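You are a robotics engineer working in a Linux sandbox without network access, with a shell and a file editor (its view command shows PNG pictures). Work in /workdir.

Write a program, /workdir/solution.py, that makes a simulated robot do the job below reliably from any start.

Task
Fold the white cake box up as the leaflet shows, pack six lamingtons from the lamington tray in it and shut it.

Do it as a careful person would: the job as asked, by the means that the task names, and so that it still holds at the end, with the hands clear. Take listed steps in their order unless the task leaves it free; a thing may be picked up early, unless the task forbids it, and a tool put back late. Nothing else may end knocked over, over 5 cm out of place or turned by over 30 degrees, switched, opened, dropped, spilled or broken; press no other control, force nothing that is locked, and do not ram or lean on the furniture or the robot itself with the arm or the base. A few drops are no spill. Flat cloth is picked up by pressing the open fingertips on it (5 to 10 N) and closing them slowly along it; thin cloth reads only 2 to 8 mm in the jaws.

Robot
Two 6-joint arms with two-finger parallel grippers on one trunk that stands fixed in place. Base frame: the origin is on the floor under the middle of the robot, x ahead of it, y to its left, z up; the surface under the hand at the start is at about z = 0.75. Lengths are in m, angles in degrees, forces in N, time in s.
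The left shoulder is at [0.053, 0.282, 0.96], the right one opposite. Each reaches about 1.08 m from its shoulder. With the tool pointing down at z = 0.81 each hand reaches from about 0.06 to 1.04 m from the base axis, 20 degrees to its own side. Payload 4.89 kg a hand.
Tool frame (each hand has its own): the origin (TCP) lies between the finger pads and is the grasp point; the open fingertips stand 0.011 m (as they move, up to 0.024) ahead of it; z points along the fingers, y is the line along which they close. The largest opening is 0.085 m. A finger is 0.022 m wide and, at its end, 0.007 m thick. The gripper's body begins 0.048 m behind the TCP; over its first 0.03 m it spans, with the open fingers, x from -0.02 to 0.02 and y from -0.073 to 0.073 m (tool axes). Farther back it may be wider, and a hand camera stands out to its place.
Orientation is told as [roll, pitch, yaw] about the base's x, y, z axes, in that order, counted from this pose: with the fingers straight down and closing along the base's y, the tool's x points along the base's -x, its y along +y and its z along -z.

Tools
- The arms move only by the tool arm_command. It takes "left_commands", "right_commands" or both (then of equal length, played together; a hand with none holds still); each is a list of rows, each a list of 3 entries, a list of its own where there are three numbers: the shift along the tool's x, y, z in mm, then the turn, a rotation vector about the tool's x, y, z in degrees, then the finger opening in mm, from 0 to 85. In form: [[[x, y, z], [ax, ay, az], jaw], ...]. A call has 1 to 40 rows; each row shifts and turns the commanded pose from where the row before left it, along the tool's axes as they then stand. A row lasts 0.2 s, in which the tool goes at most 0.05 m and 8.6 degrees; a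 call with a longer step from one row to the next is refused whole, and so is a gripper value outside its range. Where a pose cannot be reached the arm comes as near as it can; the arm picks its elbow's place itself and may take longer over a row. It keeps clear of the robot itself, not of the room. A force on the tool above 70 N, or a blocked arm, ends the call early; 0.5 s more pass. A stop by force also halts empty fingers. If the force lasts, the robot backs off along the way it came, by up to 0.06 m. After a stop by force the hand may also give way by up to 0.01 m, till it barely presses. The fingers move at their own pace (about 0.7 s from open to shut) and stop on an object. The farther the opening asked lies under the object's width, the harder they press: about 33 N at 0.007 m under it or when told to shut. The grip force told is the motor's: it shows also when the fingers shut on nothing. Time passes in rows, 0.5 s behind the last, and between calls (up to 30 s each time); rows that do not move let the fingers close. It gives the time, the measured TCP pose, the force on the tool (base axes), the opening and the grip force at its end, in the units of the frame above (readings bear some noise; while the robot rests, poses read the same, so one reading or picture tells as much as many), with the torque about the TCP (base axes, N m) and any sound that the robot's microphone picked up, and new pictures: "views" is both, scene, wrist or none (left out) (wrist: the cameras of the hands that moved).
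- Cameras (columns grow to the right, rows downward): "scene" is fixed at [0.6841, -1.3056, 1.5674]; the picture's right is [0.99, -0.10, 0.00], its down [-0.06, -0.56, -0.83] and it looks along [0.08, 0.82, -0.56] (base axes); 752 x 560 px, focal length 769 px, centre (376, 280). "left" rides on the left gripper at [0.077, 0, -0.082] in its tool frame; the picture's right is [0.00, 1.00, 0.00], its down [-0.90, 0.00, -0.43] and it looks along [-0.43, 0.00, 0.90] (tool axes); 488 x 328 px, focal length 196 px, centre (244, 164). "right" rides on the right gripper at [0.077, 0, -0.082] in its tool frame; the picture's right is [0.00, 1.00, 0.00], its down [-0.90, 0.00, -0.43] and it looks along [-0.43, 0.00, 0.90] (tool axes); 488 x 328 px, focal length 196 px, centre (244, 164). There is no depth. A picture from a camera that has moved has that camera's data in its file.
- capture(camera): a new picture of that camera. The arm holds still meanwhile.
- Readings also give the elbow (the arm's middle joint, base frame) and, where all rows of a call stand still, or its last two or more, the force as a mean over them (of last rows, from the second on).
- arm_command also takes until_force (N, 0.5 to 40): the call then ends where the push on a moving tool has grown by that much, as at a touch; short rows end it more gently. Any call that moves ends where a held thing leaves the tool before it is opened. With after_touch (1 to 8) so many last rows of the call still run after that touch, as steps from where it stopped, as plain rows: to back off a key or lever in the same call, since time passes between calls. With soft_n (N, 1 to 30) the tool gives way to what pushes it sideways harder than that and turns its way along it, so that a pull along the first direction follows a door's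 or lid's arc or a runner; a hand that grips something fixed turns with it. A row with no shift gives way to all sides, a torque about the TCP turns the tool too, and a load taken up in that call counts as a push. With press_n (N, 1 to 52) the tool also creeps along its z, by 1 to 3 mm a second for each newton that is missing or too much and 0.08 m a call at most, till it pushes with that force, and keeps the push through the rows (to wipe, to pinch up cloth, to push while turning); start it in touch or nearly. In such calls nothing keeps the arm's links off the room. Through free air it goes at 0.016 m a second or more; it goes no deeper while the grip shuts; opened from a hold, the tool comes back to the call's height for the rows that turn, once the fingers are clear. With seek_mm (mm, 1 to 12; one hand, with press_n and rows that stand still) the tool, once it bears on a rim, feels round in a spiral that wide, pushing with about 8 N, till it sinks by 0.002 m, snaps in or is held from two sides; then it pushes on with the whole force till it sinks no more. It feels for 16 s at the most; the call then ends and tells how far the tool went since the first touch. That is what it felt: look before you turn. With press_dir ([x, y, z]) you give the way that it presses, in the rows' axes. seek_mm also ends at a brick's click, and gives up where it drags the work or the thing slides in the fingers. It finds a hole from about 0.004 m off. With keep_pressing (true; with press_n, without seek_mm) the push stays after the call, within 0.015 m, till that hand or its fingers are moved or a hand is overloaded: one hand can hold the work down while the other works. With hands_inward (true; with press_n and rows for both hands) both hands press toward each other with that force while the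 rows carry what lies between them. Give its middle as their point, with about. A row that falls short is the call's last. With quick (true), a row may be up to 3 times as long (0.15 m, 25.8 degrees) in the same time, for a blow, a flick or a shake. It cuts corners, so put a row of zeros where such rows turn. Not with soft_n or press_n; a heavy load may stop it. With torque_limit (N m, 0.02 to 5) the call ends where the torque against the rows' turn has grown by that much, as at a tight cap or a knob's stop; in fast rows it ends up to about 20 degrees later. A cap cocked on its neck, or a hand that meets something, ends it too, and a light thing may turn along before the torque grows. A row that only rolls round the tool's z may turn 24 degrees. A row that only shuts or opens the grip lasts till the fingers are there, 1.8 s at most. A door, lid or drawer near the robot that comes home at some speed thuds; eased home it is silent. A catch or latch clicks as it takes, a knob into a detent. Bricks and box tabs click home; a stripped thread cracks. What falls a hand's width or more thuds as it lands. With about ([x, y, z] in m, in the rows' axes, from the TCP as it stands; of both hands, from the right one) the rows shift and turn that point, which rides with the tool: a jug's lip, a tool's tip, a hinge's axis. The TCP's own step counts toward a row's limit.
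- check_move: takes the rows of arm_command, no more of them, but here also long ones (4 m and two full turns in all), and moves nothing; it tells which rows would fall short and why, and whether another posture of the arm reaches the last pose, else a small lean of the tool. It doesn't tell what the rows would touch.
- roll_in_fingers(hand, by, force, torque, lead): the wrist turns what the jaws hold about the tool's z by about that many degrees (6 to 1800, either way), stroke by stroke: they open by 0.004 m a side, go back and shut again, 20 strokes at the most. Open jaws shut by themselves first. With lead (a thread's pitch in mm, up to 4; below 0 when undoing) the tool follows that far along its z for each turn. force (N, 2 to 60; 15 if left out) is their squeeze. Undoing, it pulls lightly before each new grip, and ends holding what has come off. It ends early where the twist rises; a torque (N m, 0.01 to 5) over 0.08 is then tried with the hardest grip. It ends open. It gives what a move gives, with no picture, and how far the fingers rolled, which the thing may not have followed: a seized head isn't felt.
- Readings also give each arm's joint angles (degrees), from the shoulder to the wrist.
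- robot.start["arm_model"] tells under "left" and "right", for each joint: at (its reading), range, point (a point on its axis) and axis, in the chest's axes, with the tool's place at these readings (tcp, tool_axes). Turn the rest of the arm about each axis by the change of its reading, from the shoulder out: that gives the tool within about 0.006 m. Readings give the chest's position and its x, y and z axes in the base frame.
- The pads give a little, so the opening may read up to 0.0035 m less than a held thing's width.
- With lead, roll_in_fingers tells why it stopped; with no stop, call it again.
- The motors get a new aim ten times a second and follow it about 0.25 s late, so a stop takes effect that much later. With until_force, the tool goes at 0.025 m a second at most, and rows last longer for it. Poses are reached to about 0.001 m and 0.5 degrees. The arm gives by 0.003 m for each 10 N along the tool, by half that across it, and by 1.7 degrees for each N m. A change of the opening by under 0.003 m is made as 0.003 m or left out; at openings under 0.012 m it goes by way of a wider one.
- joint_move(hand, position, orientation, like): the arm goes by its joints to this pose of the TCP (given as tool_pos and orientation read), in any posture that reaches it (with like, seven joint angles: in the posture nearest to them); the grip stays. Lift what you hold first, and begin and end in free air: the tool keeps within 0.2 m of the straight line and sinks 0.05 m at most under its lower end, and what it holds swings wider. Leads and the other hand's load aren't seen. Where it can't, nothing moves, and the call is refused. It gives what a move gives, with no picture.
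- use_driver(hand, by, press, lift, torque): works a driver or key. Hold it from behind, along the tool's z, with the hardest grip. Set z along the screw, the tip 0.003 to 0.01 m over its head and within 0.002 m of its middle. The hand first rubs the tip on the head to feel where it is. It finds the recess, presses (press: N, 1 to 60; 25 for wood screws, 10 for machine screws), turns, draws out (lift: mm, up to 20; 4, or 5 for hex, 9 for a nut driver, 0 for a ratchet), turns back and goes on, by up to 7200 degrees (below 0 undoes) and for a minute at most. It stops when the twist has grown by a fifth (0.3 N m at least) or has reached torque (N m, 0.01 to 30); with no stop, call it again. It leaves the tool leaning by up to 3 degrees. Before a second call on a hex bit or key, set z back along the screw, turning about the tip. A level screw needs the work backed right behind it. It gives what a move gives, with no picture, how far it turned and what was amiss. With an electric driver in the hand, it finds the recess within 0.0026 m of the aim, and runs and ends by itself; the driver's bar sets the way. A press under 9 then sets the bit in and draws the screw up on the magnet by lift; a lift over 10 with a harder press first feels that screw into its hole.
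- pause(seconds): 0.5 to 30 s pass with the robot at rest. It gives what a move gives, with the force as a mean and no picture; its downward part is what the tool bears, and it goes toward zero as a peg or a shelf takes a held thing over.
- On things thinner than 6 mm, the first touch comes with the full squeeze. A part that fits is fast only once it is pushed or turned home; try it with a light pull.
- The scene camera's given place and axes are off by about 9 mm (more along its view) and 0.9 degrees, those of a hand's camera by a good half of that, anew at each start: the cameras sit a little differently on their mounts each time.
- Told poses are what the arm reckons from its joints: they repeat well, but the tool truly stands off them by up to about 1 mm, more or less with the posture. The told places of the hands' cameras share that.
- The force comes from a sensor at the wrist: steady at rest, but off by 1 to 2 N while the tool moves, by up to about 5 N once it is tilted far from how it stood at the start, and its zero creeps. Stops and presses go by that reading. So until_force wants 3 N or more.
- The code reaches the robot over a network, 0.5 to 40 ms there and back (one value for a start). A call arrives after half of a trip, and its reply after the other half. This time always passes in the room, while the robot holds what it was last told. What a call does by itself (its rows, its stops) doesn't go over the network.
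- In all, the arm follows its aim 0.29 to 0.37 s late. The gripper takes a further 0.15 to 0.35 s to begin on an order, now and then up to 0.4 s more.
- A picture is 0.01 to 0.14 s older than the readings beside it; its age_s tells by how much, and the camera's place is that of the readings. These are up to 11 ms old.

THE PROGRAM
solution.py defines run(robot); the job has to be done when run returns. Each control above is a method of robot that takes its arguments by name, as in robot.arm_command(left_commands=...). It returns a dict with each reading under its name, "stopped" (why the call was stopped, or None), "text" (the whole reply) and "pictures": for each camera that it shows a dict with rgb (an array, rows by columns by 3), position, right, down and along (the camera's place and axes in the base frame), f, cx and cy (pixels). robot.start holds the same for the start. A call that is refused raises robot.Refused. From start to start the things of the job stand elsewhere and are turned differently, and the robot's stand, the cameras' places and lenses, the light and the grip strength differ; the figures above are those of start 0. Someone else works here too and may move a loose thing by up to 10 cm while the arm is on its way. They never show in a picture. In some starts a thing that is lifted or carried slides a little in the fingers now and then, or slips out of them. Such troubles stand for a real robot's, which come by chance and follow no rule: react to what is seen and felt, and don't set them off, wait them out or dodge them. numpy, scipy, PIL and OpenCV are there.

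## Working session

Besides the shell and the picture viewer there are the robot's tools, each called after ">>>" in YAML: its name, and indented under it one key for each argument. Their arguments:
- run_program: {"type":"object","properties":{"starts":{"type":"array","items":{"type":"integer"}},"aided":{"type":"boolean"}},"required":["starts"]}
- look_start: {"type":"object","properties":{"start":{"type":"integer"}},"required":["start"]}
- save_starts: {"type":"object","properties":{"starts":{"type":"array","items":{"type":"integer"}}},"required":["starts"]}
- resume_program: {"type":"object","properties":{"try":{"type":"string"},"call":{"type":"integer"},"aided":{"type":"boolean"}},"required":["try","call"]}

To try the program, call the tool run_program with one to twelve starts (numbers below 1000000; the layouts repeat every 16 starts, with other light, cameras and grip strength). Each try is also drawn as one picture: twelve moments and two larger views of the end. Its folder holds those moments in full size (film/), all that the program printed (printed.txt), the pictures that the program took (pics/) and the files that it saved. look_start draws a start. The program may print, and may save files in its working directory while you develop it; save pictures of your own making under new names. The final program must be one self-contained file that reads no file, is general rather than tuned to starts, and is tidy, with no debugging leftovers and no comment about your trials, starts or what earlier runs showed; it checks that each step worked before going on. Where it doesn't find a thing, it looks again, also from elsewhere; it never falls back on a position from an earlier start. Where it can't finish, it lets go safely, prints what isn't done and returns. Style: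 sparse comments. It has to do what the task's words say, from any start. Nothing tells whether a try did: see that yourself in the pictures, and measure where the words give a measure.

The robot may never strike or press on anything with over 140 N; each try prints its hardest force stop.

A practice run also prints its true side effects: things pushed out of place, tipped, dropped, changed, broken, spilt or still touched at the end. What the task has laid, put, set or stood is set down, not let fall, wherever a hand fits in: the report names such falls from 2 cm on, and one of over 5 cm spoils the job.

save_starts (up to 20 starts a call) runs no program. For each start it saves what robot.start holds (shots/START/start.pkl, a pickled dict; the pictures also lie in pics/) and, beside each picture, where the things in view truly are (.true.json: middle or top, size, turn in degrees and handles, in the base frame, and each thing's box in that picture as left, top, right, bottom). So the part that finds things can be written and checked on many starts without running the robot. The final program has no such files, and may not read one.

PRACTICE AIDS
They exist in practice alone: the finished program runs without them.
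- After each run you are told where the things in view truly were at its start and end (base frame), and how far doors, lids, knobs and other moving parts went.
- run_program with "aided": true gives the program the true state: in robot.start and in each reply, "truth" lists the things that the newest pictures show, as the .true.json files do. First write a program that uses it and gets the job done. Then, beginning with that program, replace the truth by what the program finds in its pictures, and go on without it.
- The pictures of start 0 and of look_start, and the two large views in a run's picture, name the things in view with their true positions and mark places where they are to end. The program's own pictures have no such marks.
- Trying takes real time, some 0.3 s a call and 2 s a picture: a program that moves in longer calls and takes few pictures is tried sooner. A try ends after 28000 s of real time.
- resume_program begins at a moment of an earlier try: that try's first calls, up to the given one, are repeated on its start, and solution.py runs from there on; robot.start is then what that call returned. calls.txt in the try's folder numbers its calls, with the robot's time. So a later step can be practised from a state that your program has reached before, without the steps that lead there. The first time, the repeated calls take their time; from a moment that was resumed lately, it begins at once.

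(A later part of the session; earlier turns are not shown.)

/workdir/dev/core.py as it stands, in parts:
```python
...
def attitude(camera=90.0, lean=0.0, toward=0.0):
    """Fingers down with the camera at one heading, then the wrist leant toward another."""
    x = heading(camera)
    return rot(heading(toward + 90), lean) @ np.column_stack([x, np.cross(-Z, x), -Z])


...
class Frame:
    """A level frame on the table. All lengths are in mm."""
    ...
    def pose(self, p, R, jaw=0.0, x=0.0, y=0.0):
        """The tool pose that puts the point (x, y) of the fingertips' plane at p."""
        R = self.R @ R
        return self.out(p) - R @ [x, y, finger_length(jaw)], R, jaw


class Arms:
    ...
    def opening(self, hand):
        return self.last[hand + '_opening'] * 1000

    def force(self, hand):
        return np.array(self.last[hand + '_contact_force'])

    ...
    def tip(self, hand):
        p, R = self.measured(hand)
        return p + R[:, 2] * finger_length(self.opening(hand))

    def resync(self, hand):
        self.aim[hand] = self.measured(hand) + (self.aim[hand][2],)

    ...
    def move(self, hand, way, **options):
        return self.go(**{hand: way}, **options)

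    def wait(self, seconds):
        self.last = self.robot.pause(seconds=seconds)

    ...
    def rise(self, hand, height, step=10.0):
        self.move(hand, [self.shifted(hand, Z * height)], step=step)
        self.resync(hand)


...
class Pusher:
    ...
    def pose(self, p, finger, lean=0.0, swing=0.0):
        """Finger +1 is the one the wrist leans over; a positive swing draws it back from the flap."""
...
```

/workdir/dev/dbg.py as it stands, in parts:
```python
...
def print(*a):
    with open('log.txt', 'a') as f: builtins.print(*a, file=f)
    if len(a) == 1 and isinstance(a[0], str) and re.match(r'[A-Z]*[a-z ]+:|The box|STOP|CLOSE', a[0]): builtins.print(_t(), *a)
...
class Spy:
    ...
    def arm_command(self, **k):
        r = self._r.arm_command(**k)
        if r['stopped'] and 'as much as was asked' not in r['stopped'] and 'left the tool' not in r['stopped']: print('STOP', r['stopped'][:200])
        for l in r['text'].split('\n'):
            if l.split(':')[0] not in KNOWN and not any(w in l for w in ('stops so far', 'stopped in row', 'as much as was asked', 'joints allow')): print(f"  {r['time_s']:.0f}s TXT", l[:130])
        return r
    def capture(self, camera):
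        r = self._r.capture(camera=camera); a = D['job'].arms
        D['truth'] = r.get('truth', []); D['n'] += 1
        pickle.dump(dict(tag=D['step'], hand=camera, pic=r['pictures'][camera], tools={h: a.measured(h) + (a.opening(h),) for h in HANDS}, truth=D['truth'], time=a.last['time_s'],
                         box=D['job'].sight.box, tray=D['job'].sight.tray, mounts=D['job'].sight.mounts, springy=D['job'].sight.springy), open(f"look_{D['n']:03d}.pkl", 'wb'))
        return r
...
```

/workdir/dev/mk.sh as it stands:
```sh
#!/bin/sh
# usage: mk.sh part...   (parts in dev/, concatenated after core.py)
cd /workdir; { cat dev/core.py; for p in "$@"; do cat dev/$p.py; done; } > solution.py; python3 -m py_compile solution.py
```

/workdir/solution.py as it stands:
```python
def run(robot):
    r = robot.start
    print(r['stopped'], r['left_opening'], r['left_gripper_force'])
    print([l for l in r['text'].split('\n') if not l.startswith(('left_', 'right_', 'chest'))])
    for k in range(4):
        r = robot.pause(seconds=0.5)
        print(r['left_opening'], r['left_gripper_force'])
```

```bash
cd /workdir
cat dev/xg.py; ls runs | tr '\n' ' '; for r in runs/04[4-8]*; do echo == $r; head -c 1500 $r/printed.txt; done
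```

```text
def run(robot):
    a = Arms(robot)
    def rd(): return f"{a.opening('left'):.1f}/{a.grip('left')}" + ('!' if a.last['stopped'] else '')
    def send(j, n):
        a.last = robot.arm_command(left_commands=[[[0,0,0],[0,0,0],j]]*n); return rd()
    cakes = [(768.5,148.5,125),(829,194,130),(662,163,124),(783,255,122),(722,209,131)]
    plans = [(44,36),(46,35.5),(48,35.5),(54,35.5),(60,35.5)]
    for k,((x,y,yaw),(j0,j1)) in enumerate(zip(cakes, plans)):
        g = Frame(x,y,754,yaw)
        if k:
            a.resync('left'); a.aim['left'] = a.aim['left'][:2] + (60,)
            a.rise('left', 60, 20)
            a.move('left', [g.pose([0,0,70], attitude(0), j0)])
            a.move('left', [g.pose([0,0,14], attitude(0), j0)], step=10.)
        print('cake', k, j0, j1, end=': ')
        for _ in range(10):
            o = send(j1, 3); a.wait(0.5); o += '>' + rd()
            send(j0, 1)
            print(o, end='  ')
        print()
002_start4 003_start7 004_start7 005_start7 006_start7 007_start3 008_start3 009_start11 010_start11 011_start11 012_start11 013_start11 014_start11 015_start11 016_start11 017_start11 018_start11 019_start11 020_start11 021_start11 022_start11 023_start11 024_start11 025_start11 026_start11 027_start11 028_start11 029_start11 030_start11 031_start11 032_start11 033_start11 034_start11 035_start11 036_start11 037_start11 038_start11 039_start3 039_start6 039_start8 040_start6 041_start6 042_start0 042_start3 042_start6 043_start5 044_start5 045_start5 046_start5 047_start5 048_start5 049_start1 049_start2 049_start4 049_start7 050_start1 050_start10 050_start11 050_start12 050_start8 050_start9 051_start8 052_start8 053_start11 054_start0 054_start10 054_start11 054_start3 054_start6 054_start8 055_start3 056_start3 057_start17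 057_start18 057_start21 057_start25 057_start28 057_start29 057_start30 057_start31 058_start13 058_start14 058_start15 058_start30 060_start30 == runs/044_start5
start 546.5 j60.5 g0.1 F[-0.6 -0.3  0.5] None
send 44x2 548.0 j44.3 g0.0 F[-0.7 -0.5  0.3] None
wait 549.0 j44.3 g0.0 F[-0.6 -0.1  0.4] None
send 34x2 551.1 j35.3 g2.2 F[-0.4 -0.2  0.1] stopped in row 2 (left hand): the held thing left the tool; the commanded pose is now the measured one
wait 552.1 j34.9 g1.4 F[-0.5 -0.6 -0.1] None
wait 553.1 j34.9 g0.9 F[-0.8 -0.2  0. ] None
wait 554.2 j34.9 g1.1 F[-0.5 -0.4 -0.1] None
wait 555.2 j34.9 g1.4 F[-0.6 -0.2 -0.1] None
send 34x2 556.3 j34.9 g1.4 F[-0.6 -0.4 -0.2] None
wait 557.3 j34.9 g0.9 F[-0.7 -0.1  0. ] None
wait 558.4 j34.9 g1.5 F[-0.9 -0.4  0.1] None
wait 559.4 j34.9 g0.9 F[-0.7  0.1 -0.3] None
time_s: 559.4
left_tool_pos: [0.7685, 0.1488, 0.7865]
left_orientation: [-0.1, 0.2, -57.9]
left_contact_force: [-0.7, 0.1, -0.3]
left_mean force: [-0.6, -0.23, -0.04]
left_torque: [-0.02, -0.11, 0.01]
left_opening: 0.0349
left_gripper_force: 0.9
left_joint angles: [10.8, 48.5, 0.0, 74.3, 122.5, 90.1, -47.0]
left_elbow: [0.372, 0.3528, 1.241]
right_tool_pos: [0.6942, -0.3449, 0.9912]
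right_orientation: [0.1, 0.0, -0.3]
right_contact_force: [-0.5, 0.4, -0.7]
right_mean force: [-0.62, 0.44, -0.82]
right_torque: [-0.08, -0.06, 0.0]
right_opening: 0.0853
right_gripper_force: 0.1
right_joint angles: [-5.4, 21.0, 0.0, 87.4, 108.4, 89.9, -5.1]
right_elbow: [0.212, -0.4271, 1.357]
chest position: [0.0001, 0.0001, 0.9599]
chest axes: [[1.0, 0.0, 0.0], [0.0, 1.0, 0.0], [0.0, 0.0, 1.0]]
== runs/045_start5
send 34x3 548.6 j37.2 g9.7 stopped in row 3 ( | w 549.6 j35.3 g2.9  | w 550.7 j35.3 g3.3  | w 551.7 j35.3 g3.6  | 
send 60x2 553.2 j60.1 g0.0  | 
send 46x2 554.7 j46.0 g0.1  | w 555.8 j46.0 g0.2  | 
send 43x2 556.8 j42.8 g0.1  | w 557.9 j42.8 g0.1  | 
send 40x2 559.6 j39.9 g0.1  | w 560.6 j39.9 g0.1  | 
send 37x2 562.4 j37.6 g1.1  | w 563.4 j37.6 g1.7  | 
send 34x2 565.2 j35.3 g0.6 stopped in row 2 ( | w 566.3 j34.9 g1.2  | 
w 567.3 j34.9 g0.8  | w 568.4 j34.9 g1.1  | 
send 60x2 569.9 j60.1 g0.0  | 
send 34x3 571.6 j34.4 g1.0  | w 572.6 j34.4 g1.6  | w 573.6 j34.4 g1.4  | 
send 60x2 575.1 j60.5 g0.1  | 
send 44x2 576.6 j44.3 g0.0  | send 34x2 578.5 j35.3 g1.0 stopped in row 2 ( | w 579.6 j34.9 g0.6  | w 580.6 j34.9 g1.2  | 
send 60x2 582.3 j59.6 g0.0  | 
send 44x2 584.0 j43.7 g0.0  | send 34x2 585.4 j34.4 g1.1  | w 586.5 j34.4 g1.5  | w 587.5 j34.4 g0.5  | 
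send 60x2 589.2 j60.1 g0.1  | 
send 34x3 591.4 j34.9 g1.6 stopped in row 3 ( | w 592.5 j34.9 g0.8  | w 593.5 j34.9 g1.0  | 
send 60x2 595.0 j60.9 g0.1  | 
send 34x3 596.7 j34.0 g1.1  | w 597.7 j34.0 g1.5  | w 598.8 j34.0 g1.5  | 
== runs/046_start5
['stopped', 'text', 'every row is in reach', 'pictures'] every row is in reach
to 44 547.8 None
['stopped', 'text', 'taken', 'pictures']
to 34 549.1 None
['stopped', 'text', 'taken', 'pictures']
== runs/047_start5
cake 0 60 34: 37.6/10.2!>35.3/3.4  35.3/3.7>35.3/3.6  35.7/3.7>35.7/3.9  35.7/3.0>35.7/3.0  43.7/1.3!>35.3/3.7  35.3/3.2>35.3/3.6  35.3/3.4>35.3/2.7  
cake 1 60 36: 36.7/1.7>36.7/2.0  35.7/2.8>35.7/3.3  36.3/2.3>36.3/1.8  36.7/1.3>36.7/1.8  36.7/2.4>36.7/2.1  36.3/2.8>36.3/2.3  36.7/2.2>36.7/1.9  
cake 2 60 36: 36.3/1.9>36.3/2.7  35.9/2.7>35.9/2.9  36.7/1.8>36.7/2.1  35.9/2.5>35.9/2.4  36.7/1.9>36.7/2.1  36.3/2.1>36.3/2.8  38.9/0.0!>36.7/1.6  
cake 3 50 36: 35.9/3.2>35.9/2.7  36.7/2.0>36.7/1.8  35.9/2.4>35.9/3.5  36.3/2.4>36.3/2.4  35.9/2.5>35.9/2.7  36.7/2.4>36.7/2.0  36.3/2.1>36.3/2.6  
cake 4 60 37: 36.3/2.4>36.3/2.0  37.2/0.0!>37.6/0.8  38.0/0.9>38.0/0.8  37.2/0.8>37.2/1.6  37.6/0.8>37.6/1.3  38.0/1.0>38.0/1.0  37.2/0.8>37.2/1.1  
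== runs/048_start5
cake 0 44 36: 36.7/1.2!>36.3/1.0  36.3/0.6>36.3/1.2  35.3/1.0>35.3/1.8  45.6/0.8!>36.3/0.8  35.3/2.4>35.3/1.7  36.3/0.8>36.3/1.1  35.3/1.6>35.3/0.9  36.7/2.7!>36.3/1.3  36.3/0.8!>36.3/1.4  35.3/1.7>35.3/1.6  
cake 1 46 35.5: 35.3/3.1>35.3/3.5  35.7/3.0>35.7/3.1  36.3/2.5>36.3/2.2  36.3/2.4>36.3/2.4  36.3/3.0>36.3/2.6  35.7/2.8>35.7/2.9  36.3/1.9>36.3/2.6  35.9/2.6>35.9/2.8  35.9/3.1>35.7/3.2  36.3/2.6>36.3/1.8  
cake 2 48 35.5: 36.3/2.1>36.3/2.7  35.9/2.5>35.9/2.9  36.3/2.4>36.3/2.6  36.3/2.4>36.3/2.6  35.9/2.5>35.9/2.5  35.9/3.1>35.9/2.9  30.4/14.2!>36.3/0.8  35.7/1.5>35.7/1.2  35.9/1.2>35.9/1.1  34.9/2.2>34.9/1.4  
cake 3 54 35.5: 36.3/2.0>36.3/2.1  35.9/2.7>35.9/2.3  35.7/3.1>35.7/3.1  36.3/2.2>36.3/2.1  36.3/3.1>36.3/3.3  35.3/3.8>35.3/3.7  35.7/2.8>35.7/2.9  36.3/2.6>36.3/2.1  36.3/2.8>36.3/3.0  35.9/2.4>35.9/2.5  
cake 4 60 35.5: 36.3/1.7!>36.3/1.6  36.3/2.3>36.3/2.4  36.3/3.1>36.3/2.4  35.9/3.1>35.9/2.8  36.3/2.6>36.3/2.5  36.3/2.5>36.3/2.6  35.9/2.4>35.9/2.0  35.7/3.0>35.7/2.4  36.3/2.6>36.3/2.7  36.3/2.3>36.3/2.7  
```

```bash
cd /workdir && awk '$2>535 && $2<556' runs/058_start30/calls.txt | tr '\n' ';'; cat > dev/xg.py <<'E'
def run(robot):
    a = Arms(robot)
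    def rd(): return f"{a.opening('left'):.1f}/{a.last['left_gripper_force']}" + ('!' if a.last['stopped'] else '')
    def send(jaws, wiggle=0.0):
        a.last = robot.arm_command(left_commands=[[[0,0,wiggle*(-1)**k],[0,0,0],j] for k, j in enumerate(jaws)]); return rd()
    cakes = [(838,220,120),(776,358,117),(738,258,118),(769,189,111),(707,327,109),(807,289,112)]
    plans = [('still36',[36]*3,0),('move36',[36]*8,0.3),('ramp36',[54,48,45,42,39,36,36,36,36,36],0.3),('still37.5',[37.5]*3,0),('move37.5',[37.5]*8,0.3),('still38.5',[38.5]*3,0)]
    for (x,y,yaw),(name,jaws,w) in zip(cakes, plans):
        g = Frame(x,y,754,yaw)
        a.resync('left'); a.aim['left'] = a.aim['left'][:2] + (60,)
        if a.tip('left')[2] < 820: a.rise('left', 60, 20)
        a.move('left', [g.pose([0,0,70], attitude(0), 60)])
        a.move('left', [g.pose([0,0,14], attitude(0), 60)], step=10.)
        print(name, end=': ')
        for _ in range(20):
            o = send(jaws, w); a.wait(0.5); o += '>' + rd()
            send([60])
            print(o, end=' ')
        print()
E
dev/mk.sh xg
```

```text
251 537.5 s arm_command;252 537.5 s capture;253 541.0 s arm_command;254 541.0 s capture;255 543.0 s arm_command;256 545.8 s arm_command;257 545.8 s capture;258 547.3 s arm_command;259 547.3 s capture;260 549.0 s arm_command;261 549.0 s capture;262 549.9 s arm_command;263 551.7 s arm_command;264 552.5 s arm_command;265 553.8 s arm_command;
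```

>>> resume_program:
  try: "058_start30"
  call: 255

```text
start 30: the program ran to its end; ended at 1139 s after 377 calls; force stops 0; side effects: lamington0 broken; lamington4 broken; picture: runs/061_start30/film.png
truly, at the start (base frame, m): white cake box middle [0.845, -0.093, 0.751], turned 159.0 degrees; lamington middle [0.838, 0.22, 0.769], turned -150.0 degrees; white cake box inside top [0.845, -0.094, 0.753], turned 159.0 degrees; lamington middle [0.776, 0.358, 0.769], turned -153.0 degrees; lamington middle [0.738, 0.258, 0.769], turned -152.0 degrees; lamington middle [0.769, 0.189, 0.769], turned -159.0 degrees; lamington middle [0.707, 0.327, 0.769], turned -161.0 degrees; lamington middle [0.807, 0.289, 0.769], turned -158.0 degrees; white cake box right back ear middle [0.694, -0.142, 0.751], turned to 0.0 degrees (shut 90.0, open 0.0); white cake box right side middle [0.729, -0.049, 0.751], turned to 0.0 degrees (shut 90.0, open 0.0); white cake box right lid wing middle [0.668, -0.241, 0.751], turned to 0.0 degrees (shut 90.0, open 0.0); white cake box right front ear middle [0.765, 0.045, 0.751], turned to -0.0 degrees (shut 90.0, open 0.0); white cake box back wall middle [0.809, -0.188, 0.751], turned to -0.0 degrees (shut 90.0, open 0.0); lamington tray middle [0.772, 0.273, 0.756], turned -156.0 degrees; white cake box lid middle [0.775, -0.278, 0.751], turned to 0.0 degrees (shut 90.0, open 0.0); white cake box front wall middle [0.881, 0.002, 0.751], turned to -0.0 degrees (shut 90.0, open 0.0)
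truly, at the end (base frame, m): white cake box middle [0.709, -0.087, 0.751], turned -180.0 degrees; lamington middle [0.826, 0.241, 0.766], turned -140.0 degrees; white cake box inside top [0.709, -0.088, 0.753], turned -180.0 degrees; lamington middle [0.776, 0.359, 0.769], turned -153.0 degrees; lamington middle [0.738, 0.258, 0.769], turned -152.0 degrees; lamington middle [0.77, 0.19, 0.769], turned -159.0 degrees; lamington middle [0.707, 0.328, 0.769], turned -161.0 degrees; lamington middle [0.807, 0.289, 0.769], turned -158.0 degrees; lamington tray middle [0.772, 0.274, 0.756], turned -156.0 degrees; white cake box lid flap middle [0.71, -0.337, 0.858], turned to 59.3 degrees (shut 90.0, open 0.0); white cake box right lid wing middle [0.621, -0.267, 0.826], turned to 97.5 degrees (shut 90.0, open 0.0); white cake box lid middle [0.71, -0.273, 0.806], turned to -1.0 degrees (shut 90.0, open 0.0); white cake box left lid wing middle [0.8, -0.266, 0.826], turned to 94.8 degrees (shut 90.0, open 0.0); white cake box back wall middle [0.71, -0.186, 0.764], turned to 26.4 degrees (shut 90.0, open 0.0); white cake box right back ear middle [0.642, -0.159, 0.779], turned to 88.0 degrees (shut 90.0, open 0.0); white cake box left back ear middle [0.777, -0.159, 0.779], turned to 86.9 degrees (shut 90.0, open 0.0)
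truly, parts that move: white cake box right back ear turns from 90 (shut) to 0 (open) degrees: 0 at the start, -2.3 to 154.6 on the way, 88 at the end; white cake box right side turns from 90 (shut) to 0 (open) degrees: 0 at the start, -0.1 to 135.6 on the way, 89.9 at the end; white cake box right lid wing turns from 90 (shut) to 0 (open) degrees: 0 at the start, 0 to 166.5 on the way, 97.5 at the end; white cake box right front ear turns from 90 (shut) to 0 (open) degrees: -0 at the start, -2.3 to 151.9 on the way, 89.6 at the end; white cake box back wall turns from 90 (shut) to 0 (open) degrees: -0 at the start, -0.1 to 26.4 on the way, 26.4 at the end; white cake box lid turns from 90 (shut) to 0 (open) degrees: 0 at the start, -1 to 14.1 on the way, -1 at the end; white cake box front wall turns from 90 (shut) to 0 (open) degrees: -0 at the start, -0.8 to 90.5 on the way, 89.5 at the end; white cake box lid flap turns from 90 (shut) to 0 (open) degrees: 0 at the start, 0 to 111.7 on the way, 59.3 at the end
still36: 34.0/0.3!>37.2/0.5 36.0/0.3>36.0/0.2 36.7/1.8>36.7/2.0 36.7/0.2>36.7/1.3 36.0/0.1>36.0/0.3 36.0/0.7>36.0/0.4 36.7/2.4>36.7/2.5 35.5/0.5>35.5/0.2 35.5/0.2>35.5/0.0 36.7/2.6>36.7/2.0 36.5/0.2>36.5/0.0 36.5/2.8>36.5/2.8 36.0/0.1>36.0/0.3 36.7/2.3>36.7/2.7 35.5/0.8>35.5/0.2 36.7/2.0>36.7/2.4 36.5/0.2>36.5/0.1 36.0/3.7>36.0/3.5 35.5/0.0>35.5/0.0 36.0/0.0>36.0/0.6 
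move36: 36.7/2.6>36.7/1.9 36.5/0.1!>36.7/0.6 36.7/0.8>36.7/0.7 36.0/0.6>36.0/0.9 36.5/1.1>36.5/1.0 36.7/1.1>36.7/1.2 36.7/0.5>36.7/1.1 36.0/1.6>36.0/1.3 36.5/1.1>36.5/1.0 36.7/1.3>36.7/0.8 36.0/0.8>36.0/1.5 36.5/1.2>36.5/1.5 36.5/1.4>36.5/1.6 36.7/0.3>36.7/0.9 36.0/1.3>36.0/1.3 36.5/0.5>36.5/1.2 36.7/0.6>36.7/0.5 36.0/0.4>36.0/0.7 36.5/1.5>36.5/1.4 36.7/1.1>36.7/0.8 
ramp36: 34.8/3.7>34.8/3.4 36.5/2.3>36.5/1.8 35.2/3.7>35.2/3.3 36.0/2.8>36.0/2.8 35.2/3.7>35.2/4.1 36.5/2.5>36.5/2.1 35.2/4.2>35.2/3.3 36.5/2.0>36.5/1.8 35.2/4.1>35.2/3.5 35.2/4.4>35.2/4.2 35.2/4.1>35.2/4.1 36.5/2.0>36.5/2.0 35.2/4.2>35.2/3.6 36.5/2.4>36.5/2.0 35.2/3.9>35.2/3.6 35.2/3.5>35.2/4.0 34.8/3.7>34.8/4.3 36.5/2.4>36.5/2.3 35.2/3.7>35.2/3.6 35.2/3.9>35.2/3.4 
still37.5: 36.7/1.8>36.7/2.0 36.7/1.8>36.7/2.0 36.5/2.0>36.5/1.9 38.0/0.9>38.0/1.4 36.5/2.3>36.5/2.7 37.5/1.4>37.5/1.6 36.7/2.7>36.7/1.9 38.0/0.6>38.0/1.2 36.5/2.4>36.5/2.9 37.5/0.9>37.5/1.3 36.7/2.4>36.7/1.7 36.7/1.9>36.7/2.0 38.0/1.4>38.0/1.0 36.7/1.7>36.7/2.2 37.2/1.2>37.2/1.2 37.2/1.8>37.2/2.0 37.2/1.8>37.2/2.0 36.7/2.0>36.7/2.2 37.2/2.0>37.2/1.5 37.2/1.4>37.2/1.3 
move37.5: 36.7/1.8>36.7/1.7 36.7/1.8>36.7/1.8 38.0/1.4>38.0/1.1 36.7/1.7>36.7/2.2 36.5/2.0>36.5/2.1 37.5/1.4>37.5/0.7 36.7/1.8>36.7/1.7 36.7/1.6>36.7/2.2 38.0/0.9>38.0/0.6 36.5/1.9>36.5/2.4 38.0/1.5>38.0/1.4 37.2/1.8>37.2/2.0 37.2/0.1!>37.5/1.1 37.5/0.7>37.5/0.4 37.5/0.4>37.5/0.1 37.5/0.0>37.5/0.0 37.5/0.1>37.5/0.0 37.5/0.1>37.5/0.0 37.5/0.1>37.5/0.2 37.5/0.0>37.5/0.0 
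still38.5: 38.7/0.0!>38.7/0.5 38.7/0.2>38.7/0.5 38.7/0.0>38.7/0.0 38.7/0.0>38.7/0.1 38.7/0.1>38.7/0.1 38.7/0.0>38.7/0.1 38.7/0.0>38.7/0.2 38.7/0.1>38.7/0.0 38.7/0.0>38.7/0.0 38.7/0.1>38.7/0.1 38.7/0.2>38.7/0.0 38.7/0.0>38.7/0.1 38.7/0.0>38.7/0.1 38.7/0.1>38.7/0.1 38.7/0.0>38.7/0.1 38.7/0.0>38.7/0.2 38.7/0.0>38.7/0.0 38.7/0.1>38.7/0.0 38.7/0.1>38.7/0.0 38.7/0.1>38.7/0.0
```

```bash
cd /workdir
cat > dev/xg.py <<'E'
def run(robot):
    a = Arms(robot)
    def rd(): return f"{a.last['left_gripper_force']}"
    def send(jaws, wiggle=0.0):
        a.last = robot.arm_command(left_commands=[[[0,0,wiggle*(-1)**k],[0,0,0],j] for k, j in enumerate(jaws)]); return '!' if a.last['stopped'] else ''
    cakes = [(838,220,120),(776,358,117),(738,258,118),(769,189,111),(707,327,109),(807,289,112)]
    P = dict(direct=lambda: send([36]*3), ramp=lambda: send([54,48,45,42,39,36,36,36,36,36],0.3), steps=lambda: send([42])+send([39])+send([36]))
    plans = ['ramp','steps','direct','direct','steps','ramp']
    for (x,y,yaw),name in zip(cakes, plans):
        g = Frame(x,y,754,yaw)
        a.resync('left'); a.aim['left'] = a.aim['left'][:2] + (60,)
        if a.tip('left')[2] < 820: a.rise('left', 60, 20)
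        a.move('left', [g.pose([0,0,70], attitude(0), 60)])
        a.move('left', [g.pose([0,0,14], attitude(0), 60)], step=10.)
        print(name, end=': ')
        for k in range(16):
            o = P[name](); a.wait(0.5); o += rd()
            send([60])
            a.resync('left')
            a.move('left', [g.pose([0,(-1)**k*1.2,14], attitude((-1)**(k//2)*2.0), 60)])
            print(o, end=' ')
        print()
E
dev/mk.sh xg
```

```text
(no output)
```

>>> resume_program:
  try: "058_start30"
  call: 255

```text
start 30: the program ran to its end; ended at 1169 s after 465 calls; force stops 0; side effects: lamington0 broken; lamington1 broken; lamington2 broken; lamington3 broken; lamington4 broken; picture: runs/062_start30/film.png
truly, at the start (base frame, m): white cake box middle [0.845, -0.093, 0.751], turned 159.0 degrees; lamington middle [0.838, 0.22, 0.769], turned -150.0 degrees; white cake box inside top [0.845, -0.094, 0.753], turned 159.0 degrees; lamington middle [0.776, 0.358, 0.769], turned -153.0 degrees; lamington middle [0.738, 0.258, 0.769], turned -152.0 degrees; lamington middle [0.769, 0.189, 0.769], turned -159.0 degrees; lamington middle [0.707, 0.327, 0.769], turned -161.0 degrees; lamington middle [0.807, 0.289, 0.769], turned -158.0 degrees; white cake box right back ear middle [0.694, -0.142, 0.751], turned to 0.0 degrees (shut 90.0, open 0.0); white cake box right side middle [0.729, -0.049, 0.751], turned to 0.0 degrees (shut 90.0, open 0.0); white cake box right lid wing middle [0.668, -0.241, 0.751], turned to 0.0 degrees (shut 90.0, open 0.0); white cake box right front ear middle [0.765, 0.045, 0.751], turned to -0.0 degrees (shut 90.0, open 0.0); white cake box back wall middle [0.809, -0.188, 0.751], turned to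 -0.0 degrees (shut 90.0, open 0.0); lamington tray middle [0.772, 0.273, 0.756], turned -156.0 degrees; white cake box lid middle [0.775, -0.278, 0.751], turned to 0.0 degrees (shut 90.0, open 0.0); white cake box front wall middle [0.881, 0.002, 0.751], turned to -0.0 degrees (shut 90.0, open 0.0)
truly, at the end (base frame, m): white cake box middle [0.709, -0.087, 0.751], turned -180.0 degrees; lamington middle [0.824, 0.248, 0.766], turned -144.0 degrees; white cake box inside top [0.709, -0.088, 0.753], turned -180.0 degrees; lamington middle [0.774, 0.358, 0.769], turned -155.0 degrees; lamington middle [0.736, 0.258, 0.769], turned -154.0 degrees; lamington middle [0.768, 0.189, 0.769], turned -161.0 degrees; lamington middle [0.706, 0.328, 0.769], turned -163.0 degrees; lamington middle [0.805, 0.291, 0.769], turned -160.0 degrees; lamington tray middle [0.772, 0.274, 0.756], turned -156.0 degrees; white cake box lid flap middle [0.71, -0.337, 0.858], turned to 59.3 degrees (shut 90.0, open 0.0); white cake box right lid wing middle [0.621, -0.267, 0.826], turned to 97.5 degrees (shut 90.0, open 0.0); white cake box lid middle [0.71, -0.273, 0.806], turned to -1.0 degrees (shut 90.0, open 0.0); white cake box left lid wing middle [0.8, -0.266, 0.826], turned to 94.8 degrees (shut 90.0, open 0.0); white cake box back wall middle [0.71, -0.186, 0.764], turned to 26.4 degrees (shut 90.0, open 0.0); white cake box right back ear middle [0.642, -0.159, 0.779], turned to 88.0 degrees (shut 90.0, open 0.0); white cake box left back ear middle [0.777, -0.159, 0.779], turned to 86.9 degrees (shut 90.0, open 0.0)
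truly, parts that move: white cake box right back ear turns from 90 (shut) to 0 (open) degrees: 0 at the start, -2.3 to 154.6 on the way, 88 at the end; white cake box right side turns from 90 (shut) to 0 (open) degrees: 0 at the start, -0.1 to 135.6 on the way, 89.9 at the end; white cake box right lid wing turns from 90 (shut) to 0 (open) degrees: 0 at the start, 0 to 166.5 on the way, 97.5 at the end; white cake box right front ear turns from 90 (shut) to 0 (open) degrees: -0 at the start, -2.3 to 151.9 on the way, 89.6 at the end; white cake box back wall turns from 90 (shut) to 0 (open) degrees: -0 at the start, -0.1 to 26.4 on the way, 26.4 at the end; white cake box lid turns from 90 (shut) to 0 (open) degrees: 0 at the start, -1 to 14.1 on the way, -1 at the end; white cake box front wall turns from 90 (shut) to 0 (open) degrees: -0 at the start, -0.8 to 90.5 on the way, 89.5 at the end; white cake box lid flap turns from 90 (shut) to 0 (open) degrees: 0 at the start, 0 to 111.7 on the way, 59.3 at the end
ramp: !1.4 4.0 3.6 !0.1 0.0 0.0 0.0 0.2 0.1 0.1 0.0 0.1 0.1 0.0 0.0 0.1 
steps: 3.2 3.1 !1.0 0.6 0.3 1.0 1.1 1.7 0.6 0.7 1.2 1.4 1.1 1.1 1.2 0.5 
direct: !0.3 0.9 0.6 0.4 0.9 0.4 0.7 1.1 1.2 1.0 0.8 1.3 0.6 1.0 0.5 0.6 
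direct: !0.7 1.3 1.0 1.0 1.7 0.9 1.2 2.0 1.1 0.6 1.0 2.3 1.1 0.7 1.1 1.7 
steps: 4.0 3.6 3.5 !2.5 2.1 2.1 1.5 !0.1 0.8 1.2 0.6 0.9 1.0 0.3 0.8 1.4 
ramp: 2.1 3.8 3.6 3.4 3.6 1.8 4.0 3.9 2.2 4.0 3.7 !0.7 1.4 0.6 0.8 1.0
```

```bash
cd /workdir && cat > dev/xg.py <<'E'
def run(robot):
    a = Arms(robot)
    def rd(): return f"{a.last['left_gripper_force']}"
    def send(jaws, wiggle=0.0):
        a.last = robot.arm_command(left_commands=[[[0,0,wiggle*(-1)**k],[0,0,0],j] for k, j in enumerate(jaws)])
        return f"!({a.opening('left'):.1f},{rd()},{a.force('left')})" if a.last['stopped'] else ''
    cakes = [(838,220,120),(776,358,117),(738,258,118),(769,189,111),(707,327,109),(807,289,112)]
    plans = [('deep',4,0),('shallow',23,0),('tilt15',12,15),('deep',4,0),('shallow',23,0),('tilt15',12,15)]
    for (x,y,yaw),(name,z,tilt) in zip(cakes, plans):
        g = Frame(x,y,754,yaw)
        a.resync('left'); a.aim['left'] = a.aim['left'][:2] + (60,)
        if a.tip('left')[2] < 820: a.rise('left', 60, 20)
        pose = lambda dy, z, turn: (g.pose([0,dy,z], attitude(turn, tilt, turn+180), 36)[:2] + (60,))
        a.move('left', [pose(0,70,0)])
        a.move('left', [pose(0,z,0)], step=10.)
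        print(name, end=': ')
        for k in range(12):
            o = send([36]*3); a.wait(0.5); o += rd()
            send([60])
            a.resync('left')
            a.move('left', [pose((-1)**k*1.2,z,(-1)**(k//2)*2.0)])
            print(o, end=' ')
        print()
    a.move('left', [Frame(770,270,750,180).pose([40,0,230], attitude(0), 85)])
    for t in robot.capture(camera='left').get('truth', []):
        if t['name'] == 'lamington': print(t)
E
dev/mk.sh xg
```

```text
(no output)
```

>>> resume_program:
  try: "058_start30"
  call: 255
  aided: true

```text
start 30: the program ran to its end; ended at 943 s after 307 calls; force stops 0; side effects: lamington0 broken; lamington1 broken; lamington2 broken; lamington3 broken; lamington4 broken; picture: runs/063_start30/film.png
truly, at the start (base frame, m): white cake box middle [0.845, -0.093, 0.751], turned 159.0 degrees; lamington middle [0.838, 0.22, 0.769], turned -150.0 degrees; white cake box inside top [0.845, -0.094, 0.753], turned 159.0 degrees; lamington middle [0.776, 0.358, 0.769], turned -153.0 degrees; lamington middle [0.738, 0.258, 0.769], turned -152.0 degrees; lamington middle [0.769, 0.189, 0.769], turned -159.0 degrees; lamington middle [0.707, 0.327, 0.769], turned -161.0 degrees; lamington middle [0.807, 0.289, 0.769], turned -158.0 degrees; white cake box right back ear middle [0.694, -0.142, 0.751], turned to 0.0 degrees (shut 90.0, open 0.0); white cake box right side middle [0.729, -0.049, 0.751], turned to 0.0 degrees (shut 90.0, open 0.0); white cake box right lid wing middle [0.668, -0.241, 0.751], turned to 0.0 degrees (shut 90.0, open 0.0); white cake box right front ear middle [0.765, 0.045, 0.751], turned to -0.0 degrees (shut 90.0, open 0.0); white cake box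 back wall middle [0.809, -0.188, 0.751], turned to -0.0 degrees (shut 90.0, open 0.0); lamington tray middle [0.772, 0.273, 0.756], turned -156.0 degrees; white cake box lid middle [0.775, -0.278, 0.751], turned to 0.0 degrees (shut 90.0, open 0.0); white cake box front wall middle [0.881, 0.002, 0.751], turned to -0.0 degrees (shut 90.0, open 0.0)
truly, at the end (base frame, m): white cake box middle [0.709, -0.087, 0.751], turned -180.0 degrees; lamington middle [0.808, 0.239, 0.766], turned -169.0 degrees; white cake box inside top [0.709, -0.088, 0.753], turned -180.0 degrees; lamington middle [0.774, 0.358, 0.769], turned -155.0 degrees; lamington middle [0.736, 0.259, 0.769], turned -154.0 degrees; lamington middle [0.767, 0.189, 0.769], turned -161.0 degrees; lamington middle [0.705, 0.327, 0.769], turned -163.0 degrees; lamington middle [0.805, 0.292, 0.769], turned -160.0 degrees; white cake box lid flap middle [0.71, -0.337, 0.858], turned to 59.3 degrees (shut 90.0, open 0.0); white cake box right lid wing middle [0.621, -0.267, 0.826], turned to 97.5 degrees (shut 90.0, open 0.0); white cake box lid middle [0.71, -0.273, 0.806], turned to -1.0 degrees (shut 90.0, open 0.0); white cake box left lid wing middle [0.8, -0.266, 0.826], turned to 94.8 degrees (shut 90.0, open 0.0); lamington tray middle [0.771, 0.273, 0.756], turned -156.0 degrees; white cake box back wall middle [0.71, -0.186, 0.764], turned to 26.4 degrees (shut 90.0, open 0.0); white cake box right back ear middle [0.642, -0.159, 0.779], turned to 88.0 degrees (shut 90.0, open 0.0); white cake box left back ear middle [0.777, -0.159, 0.779], turned to 86.9 degrees (shut 90.0, open 0.0)
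truly, parts that move: white cake box right back ear turns from 90 (shut) to 0 (open) degrees: 0 at the start, 0 to 88 on the way, 88 at the end; white cake box right side turns from 90 (shut) to 0 (open) degrees: 0 at the start, 0 to 0 on the way, 0 at the end; white cake box right lid wing turns from 90 (shut) to 0 (open) degrees: 0 at the start, 0 to 97.5 on the way, 97.5 at the end; white cake box right front ear turns from 90 (shut) to 0 (open) degrees: -0 at the start, -0 to -0 on the way, -0 at the end; white cake box back wall turns from 90 (shut) to 0 (open) degrees: -0 at the start, -0 to 26.4 on the way, 26.4 at the end; white cake box lid turns from 90 (shut) to 0 (open) degrees: 0 at the start, -1 to 0 on the way, -1 at the end; white cake box front wall turns from 90 (shut) to 0 (open) degrees: -0 at the start, -0 to 89.5 on the way, 89.5 at the end; white cake box lid flap turns from 90 (shut) to 0 (open) degrees: 59.3 at the start, 59.3 to 59.3 on the way, 59.3 at the end
deep: 2.0 !(39.3,0.2,[-0.5  1.1  3.2])0.6 0.2 1.2 0.5 2.7 2.6 !(38.7,0.3,[0.1 0.9 3.7])0.2 1.1 !(38.5,0.0,[0.7 1.8 3.4])0.2 0.6 !(38.0,0.1,[0.1 1.1 3.1])0.0 
shallow: 2.9 1.8 !(36.5,0.0,[-0.4  0.3  0.4])0.7 0.9 0.8 1.0 1.1 0.9 0.7 0.7 1.0 1.1 
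tilt15: 2.0 1.9 !(36.5,0.1,[-1.3  0.3  0.6])0.6 0.1 0.0 0.2 0.0 0.1 0.1 1.2 0.8 0.9 
deep: !(36.5,0.1,[-0.4  0.6 -0.2])0.7 0.9 0.6 1.3 0.7 0.6 1.0 1.2 0.9 1.8 1.0 1.0 
shallow: 1.7 !(36.0,0.1,[-0.5  0.7 -0.4])1.0 0.4 0.0 0.0 0.1 1.0 1.2 0.7 0.2 0.1 0.4 
tilt15: !(36.0,0.0,[-1.1  0.2  0.1])0.9 0.6 0.1 2.0 1.1 0.5 0.0 0.7 1.0 0.7 0.1 0.2 
{'name': 'lamington', 'centre': [0.808, 0.239, 0.766], 'size': [0.04, 0.04, 0.03], 'yaw': -169.0, 'tilt': 0, 'foot_top_z': [0.751, 0.781]}
{'name': 'lamington', 'centre': [0.774, 0.358, 0.769], 'size': [0.04, 0.04, 0.03], 'yaw': -155.0, 'tilt': 0, 'foot_top_z': [0.754, 0.784]}
{'name': 'lamington', 'centre': [0.736, 0.259, 0.769], 'size': [0.04, 0.04, 0.03], 'yaw': -154.0, 'tilt': 0, 'foot_top_z': [0.754, 0.784]}
{'name': 'lamington', 'centre': [0.767, 0.189, 0.769], 'size': [0.04, 0.04, 0.03], 'yaw': -161.0, 'tilt': 0, 'foot_top_z': [0.754, 0.784]}
{'name': 'lamington', 'centre': [0.705, 0.327, 0.769], 'size': [0.04, 0.04, 0.03], 'yaw': -163.0, 'tilt': 0, 'foot_top_z': [0.754, 0.784]}
{'name': 'lamington', 'centre': [0.805, 0.292, 0.769], 'size': [0.04, 0.04, 0.03], 'yaw': -160.0, 'tilt': 0, 'foot_top_z': [0.754, 0.784]}
```

```bash
cd /workdir
cat > dev/xg.py <<'E'
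def run(robot):
    a = Arms(robot)
    def rd(): return f"{a.last['left_gripper_force']}"
    def send(jaws, wiggle=0.0):
        a.last = robot.arm_command(left_commands=[[[0,0,wiggle*(-1)**k],[0,0,0],j] for k, j in enumerate(jaws)])
        return f"!" if a.last['stopped'] else ''
    cakes = [(838,220,120),(776,358,117),(738,258,118),(769,189,111),(707,327,109),(807,289,112)]
    P = dict(direct=lambda c: send([c]*3), ramp=lambda c: send([c+15,c+12,c+9,c+6,c+3]+[c]*5,0.3))
    plans = [None,('direct',37),('direct',37.5),('direct',38),('direct',37),('direct',37.5)]
    for (x,y,yaw),plan in zip(cakes, plans):
      for axis in (0, 90):
        g = Frame(x,y,754,yaw+axis)
        a.resync('left'); a.aim['left'] = a.aim['left'][:2] + (60,)
        if a.tip('left')[2] < 820: a.rise('left', 60, 20)
        pose = lambda dy, z, turn: g.pose([0,dy,z], attitude(turn), 60)
        a.move('left', [pose(0,70,0)])
        if not plan: break
        a.move('left', [pose(0,14,0)], step=10.)
        print(plan, axis, end=': ')
        for k in range(12):
            o = P[plan[0]](plan[1]); a.wait(0.5); o += rd()
            if '!' in o:
                a.wait(1); o += f" {rd()} j{a.opening('left'):.1f}"
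                a.last = robot.arm_command(left_commands=[[[0,0,-20],[0,0,0],plan[1]]]*2)
                o += ' lift ' + str(a.last['stopped'])[:20] + rd() + str([t['centre'][2] for t in robot.capture(camera='left')['truth'] if t['name'] == 'lamington' and abs(t['centre'][0]*1000-x)+abs(t['centre'][1]*1000-y) < 20])
                a.last = robot.arm_command(left_commands=[[[0,0,10],[0,0,0],plan[1]]]*4)
            send([60])
            a.resync('left')
            a.move('left', [pose((-1)**k*1.2,14,(-1)**(k//2)*2.0)])
            print(o, end=' ')
            if '!' in o: break
        print()
E
dev/mk.sh xg
```

```text
(no output)
```

>>> resume_program:
  try: "058_start30"
  call: 255
  aided: true

```text
start 30: the program ran to its end; ended at 1141 s after 466 calls; force stops 0; side effects: none; picture: runs/064_start30/film.png
truly, at the start (base frame, m): white cake box middle [0.845, -0.093, 0.751], turned 159.0 degrees; lamington middle [0.838, 0.22, 0.769], turned -150.0 degrees; white cake box inside top [0.845, -0.094, 0.753], turned 159.0 degrees; lamington middle [0.776, 0.358, 0.769], turned -153.0 degrees; lamington middle [0.738, 0.258, 0.769], turned -152.0 degrees; lamington middle [0.769, 0.189, 0.769], turned -159.0 degrees; lamington middle [0.707, 0.327, 0.769], turned -161.0 degrees; lamington middle [0.807, 0.289, 0.769], turned -158.0 degrees; white cake box right back ear middle [0.694, -0.142, 0.751], turned to 0.0 degrees (shut 90.0, open 0.0); white cake box right side middle [0.729, -0.049, 0.751], turned to 0.0 degrees (shut 90.0, open 0.0); white cake box right lid wing middle [0.668, -0.241, 0.751], turned to 0.0 degrees (shut 90.0, open 0.0); white cake box right front ear middle [0.765, 0.045, 0.751], turned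 to -0.0 degrees (shut 90.0, open 0.0); white cake box back wall middle [0.809, -0.188, 0.751], turned to -0.0 degrees (shut 90.0, open 0.0); lamington tray middle [0.772, 0.273, 0.756], turned -156.0 degrees; white cake box lid middle [0.775, -0.278, 0.751], turned to 0.0 degrees (shut 90.0, open 0.0); white cake box front wall middle [0.881, 0.002, 0.751], turned to -0.0 degrees (shut 90.0, open 0.0)
truly, at the end (base frame, m): white cake box middle [0.709, -0.087, 0.751], turned -180.0 degrees; lamington middle [0.779, 0.358, 0.769], turned -155.0 degrees; white cake box inside top [0.709, -0.088, 0.753], turned -180.0 degrees; lamington middle [0.803, 0.235, 0.774], turned -2.0 degrees; lamington middle [0.706, 0.329, 0.769], turned -159.0 degrees; lamington middle [0.767, 0.188, 0.769], turned -161.0 degrees; lamington middle [0.806, 0.288, 0.769], turned -160.0 degrees; lamington middle [0.738, 0.257, 0.769], turned -154.0 degrees; lamington tray middle [0.772, 0.273, 0.756], turned -156.0 degrees; white cake box lid flap middle [0.71, -0.337, 0.858], turned to 59.3 degrees (shut 90.0, open 0.0); white cake box right lid wing middle [0.621, -0.267, 0.826], turned to 97.5 degrees (shut 90.0, open 0.0); white cake box lid middle [0.71, -0.273, 0.806], turned to -1.0 degrees (shut 90.0, open 0.0); white cake box left lid wing middle [0.8, -0.266, 0.826], turned to 94.8 degrees (shut 90.0, open 0.0); white cake box back wall middle [0.71, -0.186, 0.764], turned to 26.4 degrees (shut 90.0, open 0.0); white cake box right back ear middle [0.642, -0.159, 0.779], turned to 88.0 degrees (shut 90.0, open 0.0); white cake box left back ear middle [0.777, -0.159, 0.779], turned to 86.9 degrees (shut 90.0, open 0.0)
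truly, parts that move: white cake box right back ear turns from 90 (shut) to 0 (open) degrees: 0 at the start, 0 to 88 on the way, 88 at the end; white cake box right side turns from 90 (shut) to 0 (open) degrees: 0 at the start, 0 to 0 on the way, 0 at the end; white cake box right lid wing turns from 90 (shut) to 0 (open) degrees: 0 at the start, 0 to 97.5 on the way, 97.5 at the end; white cake box right front ear turns from 90 (shut) to 0 (open) degrees: -0 at the start, -0 to -0 on the way, -0 at the end; white cake box back wall turns from 90 (shut) to 0 (open) degrees: -0 at the start, -0 to 26.4 on the way, 26.4 at the end; white cake box lid turns from 90 (shut) to 0 (open) degrees: 0 at the start, -1 to 0 on the way, -1 at the end; white cake box front wall turns from 90 (shut) to 0 (open) degrees: -0 at the start, -0 to 89.5 on the way, 89.5 at the end; white cake box lid flap turns from 90 (shut) to 0 (open) degrees: 59.3 at the start, 59.3 to 59.3 on the way, 59.3 at the end
('direct', 37) 0: 2.1 2.6 1.9 1.9 1.4 1.7 2.2 2.5 1.4 2.4 !0.6 0.8 j37.2 lift None0.3[0.809] 
('direct', 37) 90: 2.2 2.3 2.6 1.6 1.8 1.5 1.7 1.8 2.3 1.6 1.9 1.9 
('direct', 37.5) 0: 1.2 2.0 1.8 1.8 1.1 1.4 2.4 1.6 1.9 1.3 2.0 2.2 
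('direct', 37.5) 90: 2.0 2.0 2.0 0.8 1.9 1.9 1.8 1.3 2.2 1.1 1.3 0.6 
('direct', 38) 0: 1.5 1.6 0.9 2.5 1.2 0.9 1.4 1.7 1.1 1.4 1.0 1.3 
('direct', 38) 90: 1.4 1.9 0.8 1.7 1.0 2.0 1.4 !0.0 0.1 j39.3 lift None0.1[0.769] 
('direct', 37) 0: 1.6 2.0 1.8 1.9 2.0 2.3 1.5 2.4 2.5 1.8 2.3 2.4 
('direct', 37) 90: 2.0 1.8 !0.9 1.1 j37.2 lift None1.5[0.809] 
('direct', 37.5) 0: 0.7 1.0 2.0 1.6 1.9 1.2 1.9 1.5 1.9 1.5 1.8 1.0 
('direct', 37.5) 90: 1.8 1.6 1.2 1.6 1.8 1.8 2.7 2.3 1.8 1.6 0.7 2.3
```

```bash
cd /workdir
sed -i "s/P = dict(.*/P = dict(direct=lambda c: send([c]*3), two=lambda c: send([c+3.6,c+3.6,c,c]))/; s/plans = .*/plans = [None]+[('two',36.5)]*2+[('two',37)]*3/" dev/xg.py && dev/mk.sh xg
```

```text
(no output)
```

>>> resume_program:
  try: "058_start30"
  call: 255
  aided: true

```text
start 30: the program ran to its end; ended at 931 s after 278 calls; force stops 0; side effects: none; picture: runs/065_start30/film.png
truly, at the start (base frame, m): white cake box middle [0.845, -0.093, 0.751], turned 159.0 degrees; lamington middle [0.838, 0.22, 0.769], turned -150.0 degrees; white cake box inside top [0.845, -0.094, 0.753], turned 159.0 degrees; lamington middle [0.776, 0.358, 0.769], turned -153.0 degrees; lamington middle [0.738, 0.258, 0.769], turned -152.0 degrees; lamington middle [0.769, 0.189, 0.769], turned -159.0 degrees; lamington middle [0.707, 0.327, 0.769], turned -161.0 degrees; lamington middle [0.807, 0.289, 0.769], turned -158.0 degrees; white cake box right back ear middle [0.694, -0.142, 0.751], turned to 0.0 degrees (shut 90.0, open 0.0); white cake box right side middle [0.729, -0.049, 0.751], turned to 0.0 degrees (shut 90.0, open 0.0); white cake box right lid wing middle [0.668, -0.241, 0.751], turned to 0.0 degrees (shut 90.0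, open 0.0); white cake box right front ear middle [0.765, 0.045, 0.751], turned to -0.0 degrees (shut 90.0, open 0.0); white cake box back wall middle [0.809, -0.188, 0.751], turned to -0.0 degrees (shut 90.0, open 0.0); lamington tray middle [0.772, 0.273, 0.756], turned -156.0 degrees; white cake box lid middle [0.775, -0.278, 0.751], turned to 0.0 degrees (shut 90.0, open 0.0); white cake box front wall middle [0.881, 0.002, 0.751], turned to -0.0 degrees (shut 90.0, open 0.0)
truly, at the end (base frame, m): white cake box middle [0.709, -0.087, 0.751], turned -180.0 degrees; lamington middle [0.778, 0.359, 0.769], turned -153.0 degrees; white cake box inside top [0.709, -0.088, 0.753], turned -180.0 degrees; lamington middle [0.737, 0.256, 0.769], turned -154.0 degrees; lamington middle [0.802, 0.235, 0.774], turned -126.0 degrees; lamington middle [0.768, 0.191, 0.769], turned -161.0 degrees; lamington middle [0.707, 0.326, 0.769], turned -159.0 degrees; lamington middle [0.808, 0.288, 0.769], turned -160.0 degrees; lamington tray middle [0.772, 0.273, 0.756], turned -156.0 degrees; white cake box lid flap middle [0.71, -0.337, 0.858], turned to 59.3 degrees (shut 90.0, open 0.0); white cake box right lid wing middle [0.621, -0.267, 0.826], turned to 97.5 degrees (shut 90.0, open 0.0); white cake box lid middle [0.71, -0.273, 0.806], turned to -1.0 degrees (shut 90.0, open 0.0); white cake box left lid wing middle [0.8, -0.266, 0.826], turned to 94.8 degrees (shut 90.0, open 0.0); white cake box back wall middle [0.71, -0.186, 0.764], turned to 26.4 degrees (shut 90.0, open 0.0); white cake box right back ear middle [0.642, -0.159, 0.779], turned to 88.0 degrees (shut 90.0, open 0.0); white cake box left back ear middle [0.777, -0.159, 0.779], turned to 86.9 degrees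 (shut 90.0, open 0.0)
truly, parts that move: white cake box right back ear turns from 90 (shut) to 0 (open) degrees: 0 at the start, 0 to 88 on the way, 88 at the end; white cake box right side turns from 90 (shut) to 0 (open) degrees: 0 at the start, 0 to 0 on the way, 0 at the end; white cake box right lid wing turns from 90 (shut) to 0 (open) degrees: 0 at the start, 0 to 97.5 on the way, 97.5 at the end; white cake box right front ear turns from 90 (shut) to 0 (open) degrees: -0 at the start, -0 to -0 on the way, -0 at the end; white cake box back wall turns from 90 (shut) to 0 (open) degrees: -0 at the start, -0 to 26.4 on the way, 26.4 at the end; white cake box lid turns from 90 (shut) to 0 (open) degrees: 0 at the start, -1 to 0 on the way, -1 at the end; white cake box front wall turns from 90 (shut) to 0 (open) degrees: -0 at the start, -0 to 89.5 on the way, 89.5 at the end; white cake box lid flap turns from 90 (shut) to 0 (open) degrees: 59.3 at the start, 59.3 to 59.3 on the way, 59.3 at the end
('two', 36.5) 0: 2.0 2.9 2.6 2.2 !2.3 2.7 j36.0 lift None2.1[0.809] 
('two', 36.5) 90: !0.7 0.9 j36.7 lift None0.8[0.808] 
('two', 36.5) 0: 2.9 2.2 1.4 !0.6 0.9 j37.2 lift None1.0[0.809] 
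('two', 36.5) 90: 2.9 2.4 1.7 !1.3 1.5 j36.7 lift None1.1[0.809] 
('two', 37) 0: 1.8 !1.3 1.4 j37.2 lift None2.1[0.809] 
('two', 37) 90: 1.3 1.9 1.0 2.0 !1.0 0.8 j37.2 lift None0.8[0.808] 
('two', 37) 0: 1.8 2.4 1.7 1.7 1.4 1.9 2.2 2.4 1.8 1.0 1.3 1.7 
('two', 37) 90: 1.4 2.4 2.3 1.2 1.8 !1.9 0.9 j37.2 lift None1.5[0.809] 
('two', 37) 0: 2.5 2.0 !1.0 1.1 j37.2 lift None0.5[0.809] 
('two', 37) 90: 1.9 2.5 2.1 1.2 2.3 1.7 1.1 1.3 1.5 2.3 1.9 2.0
```

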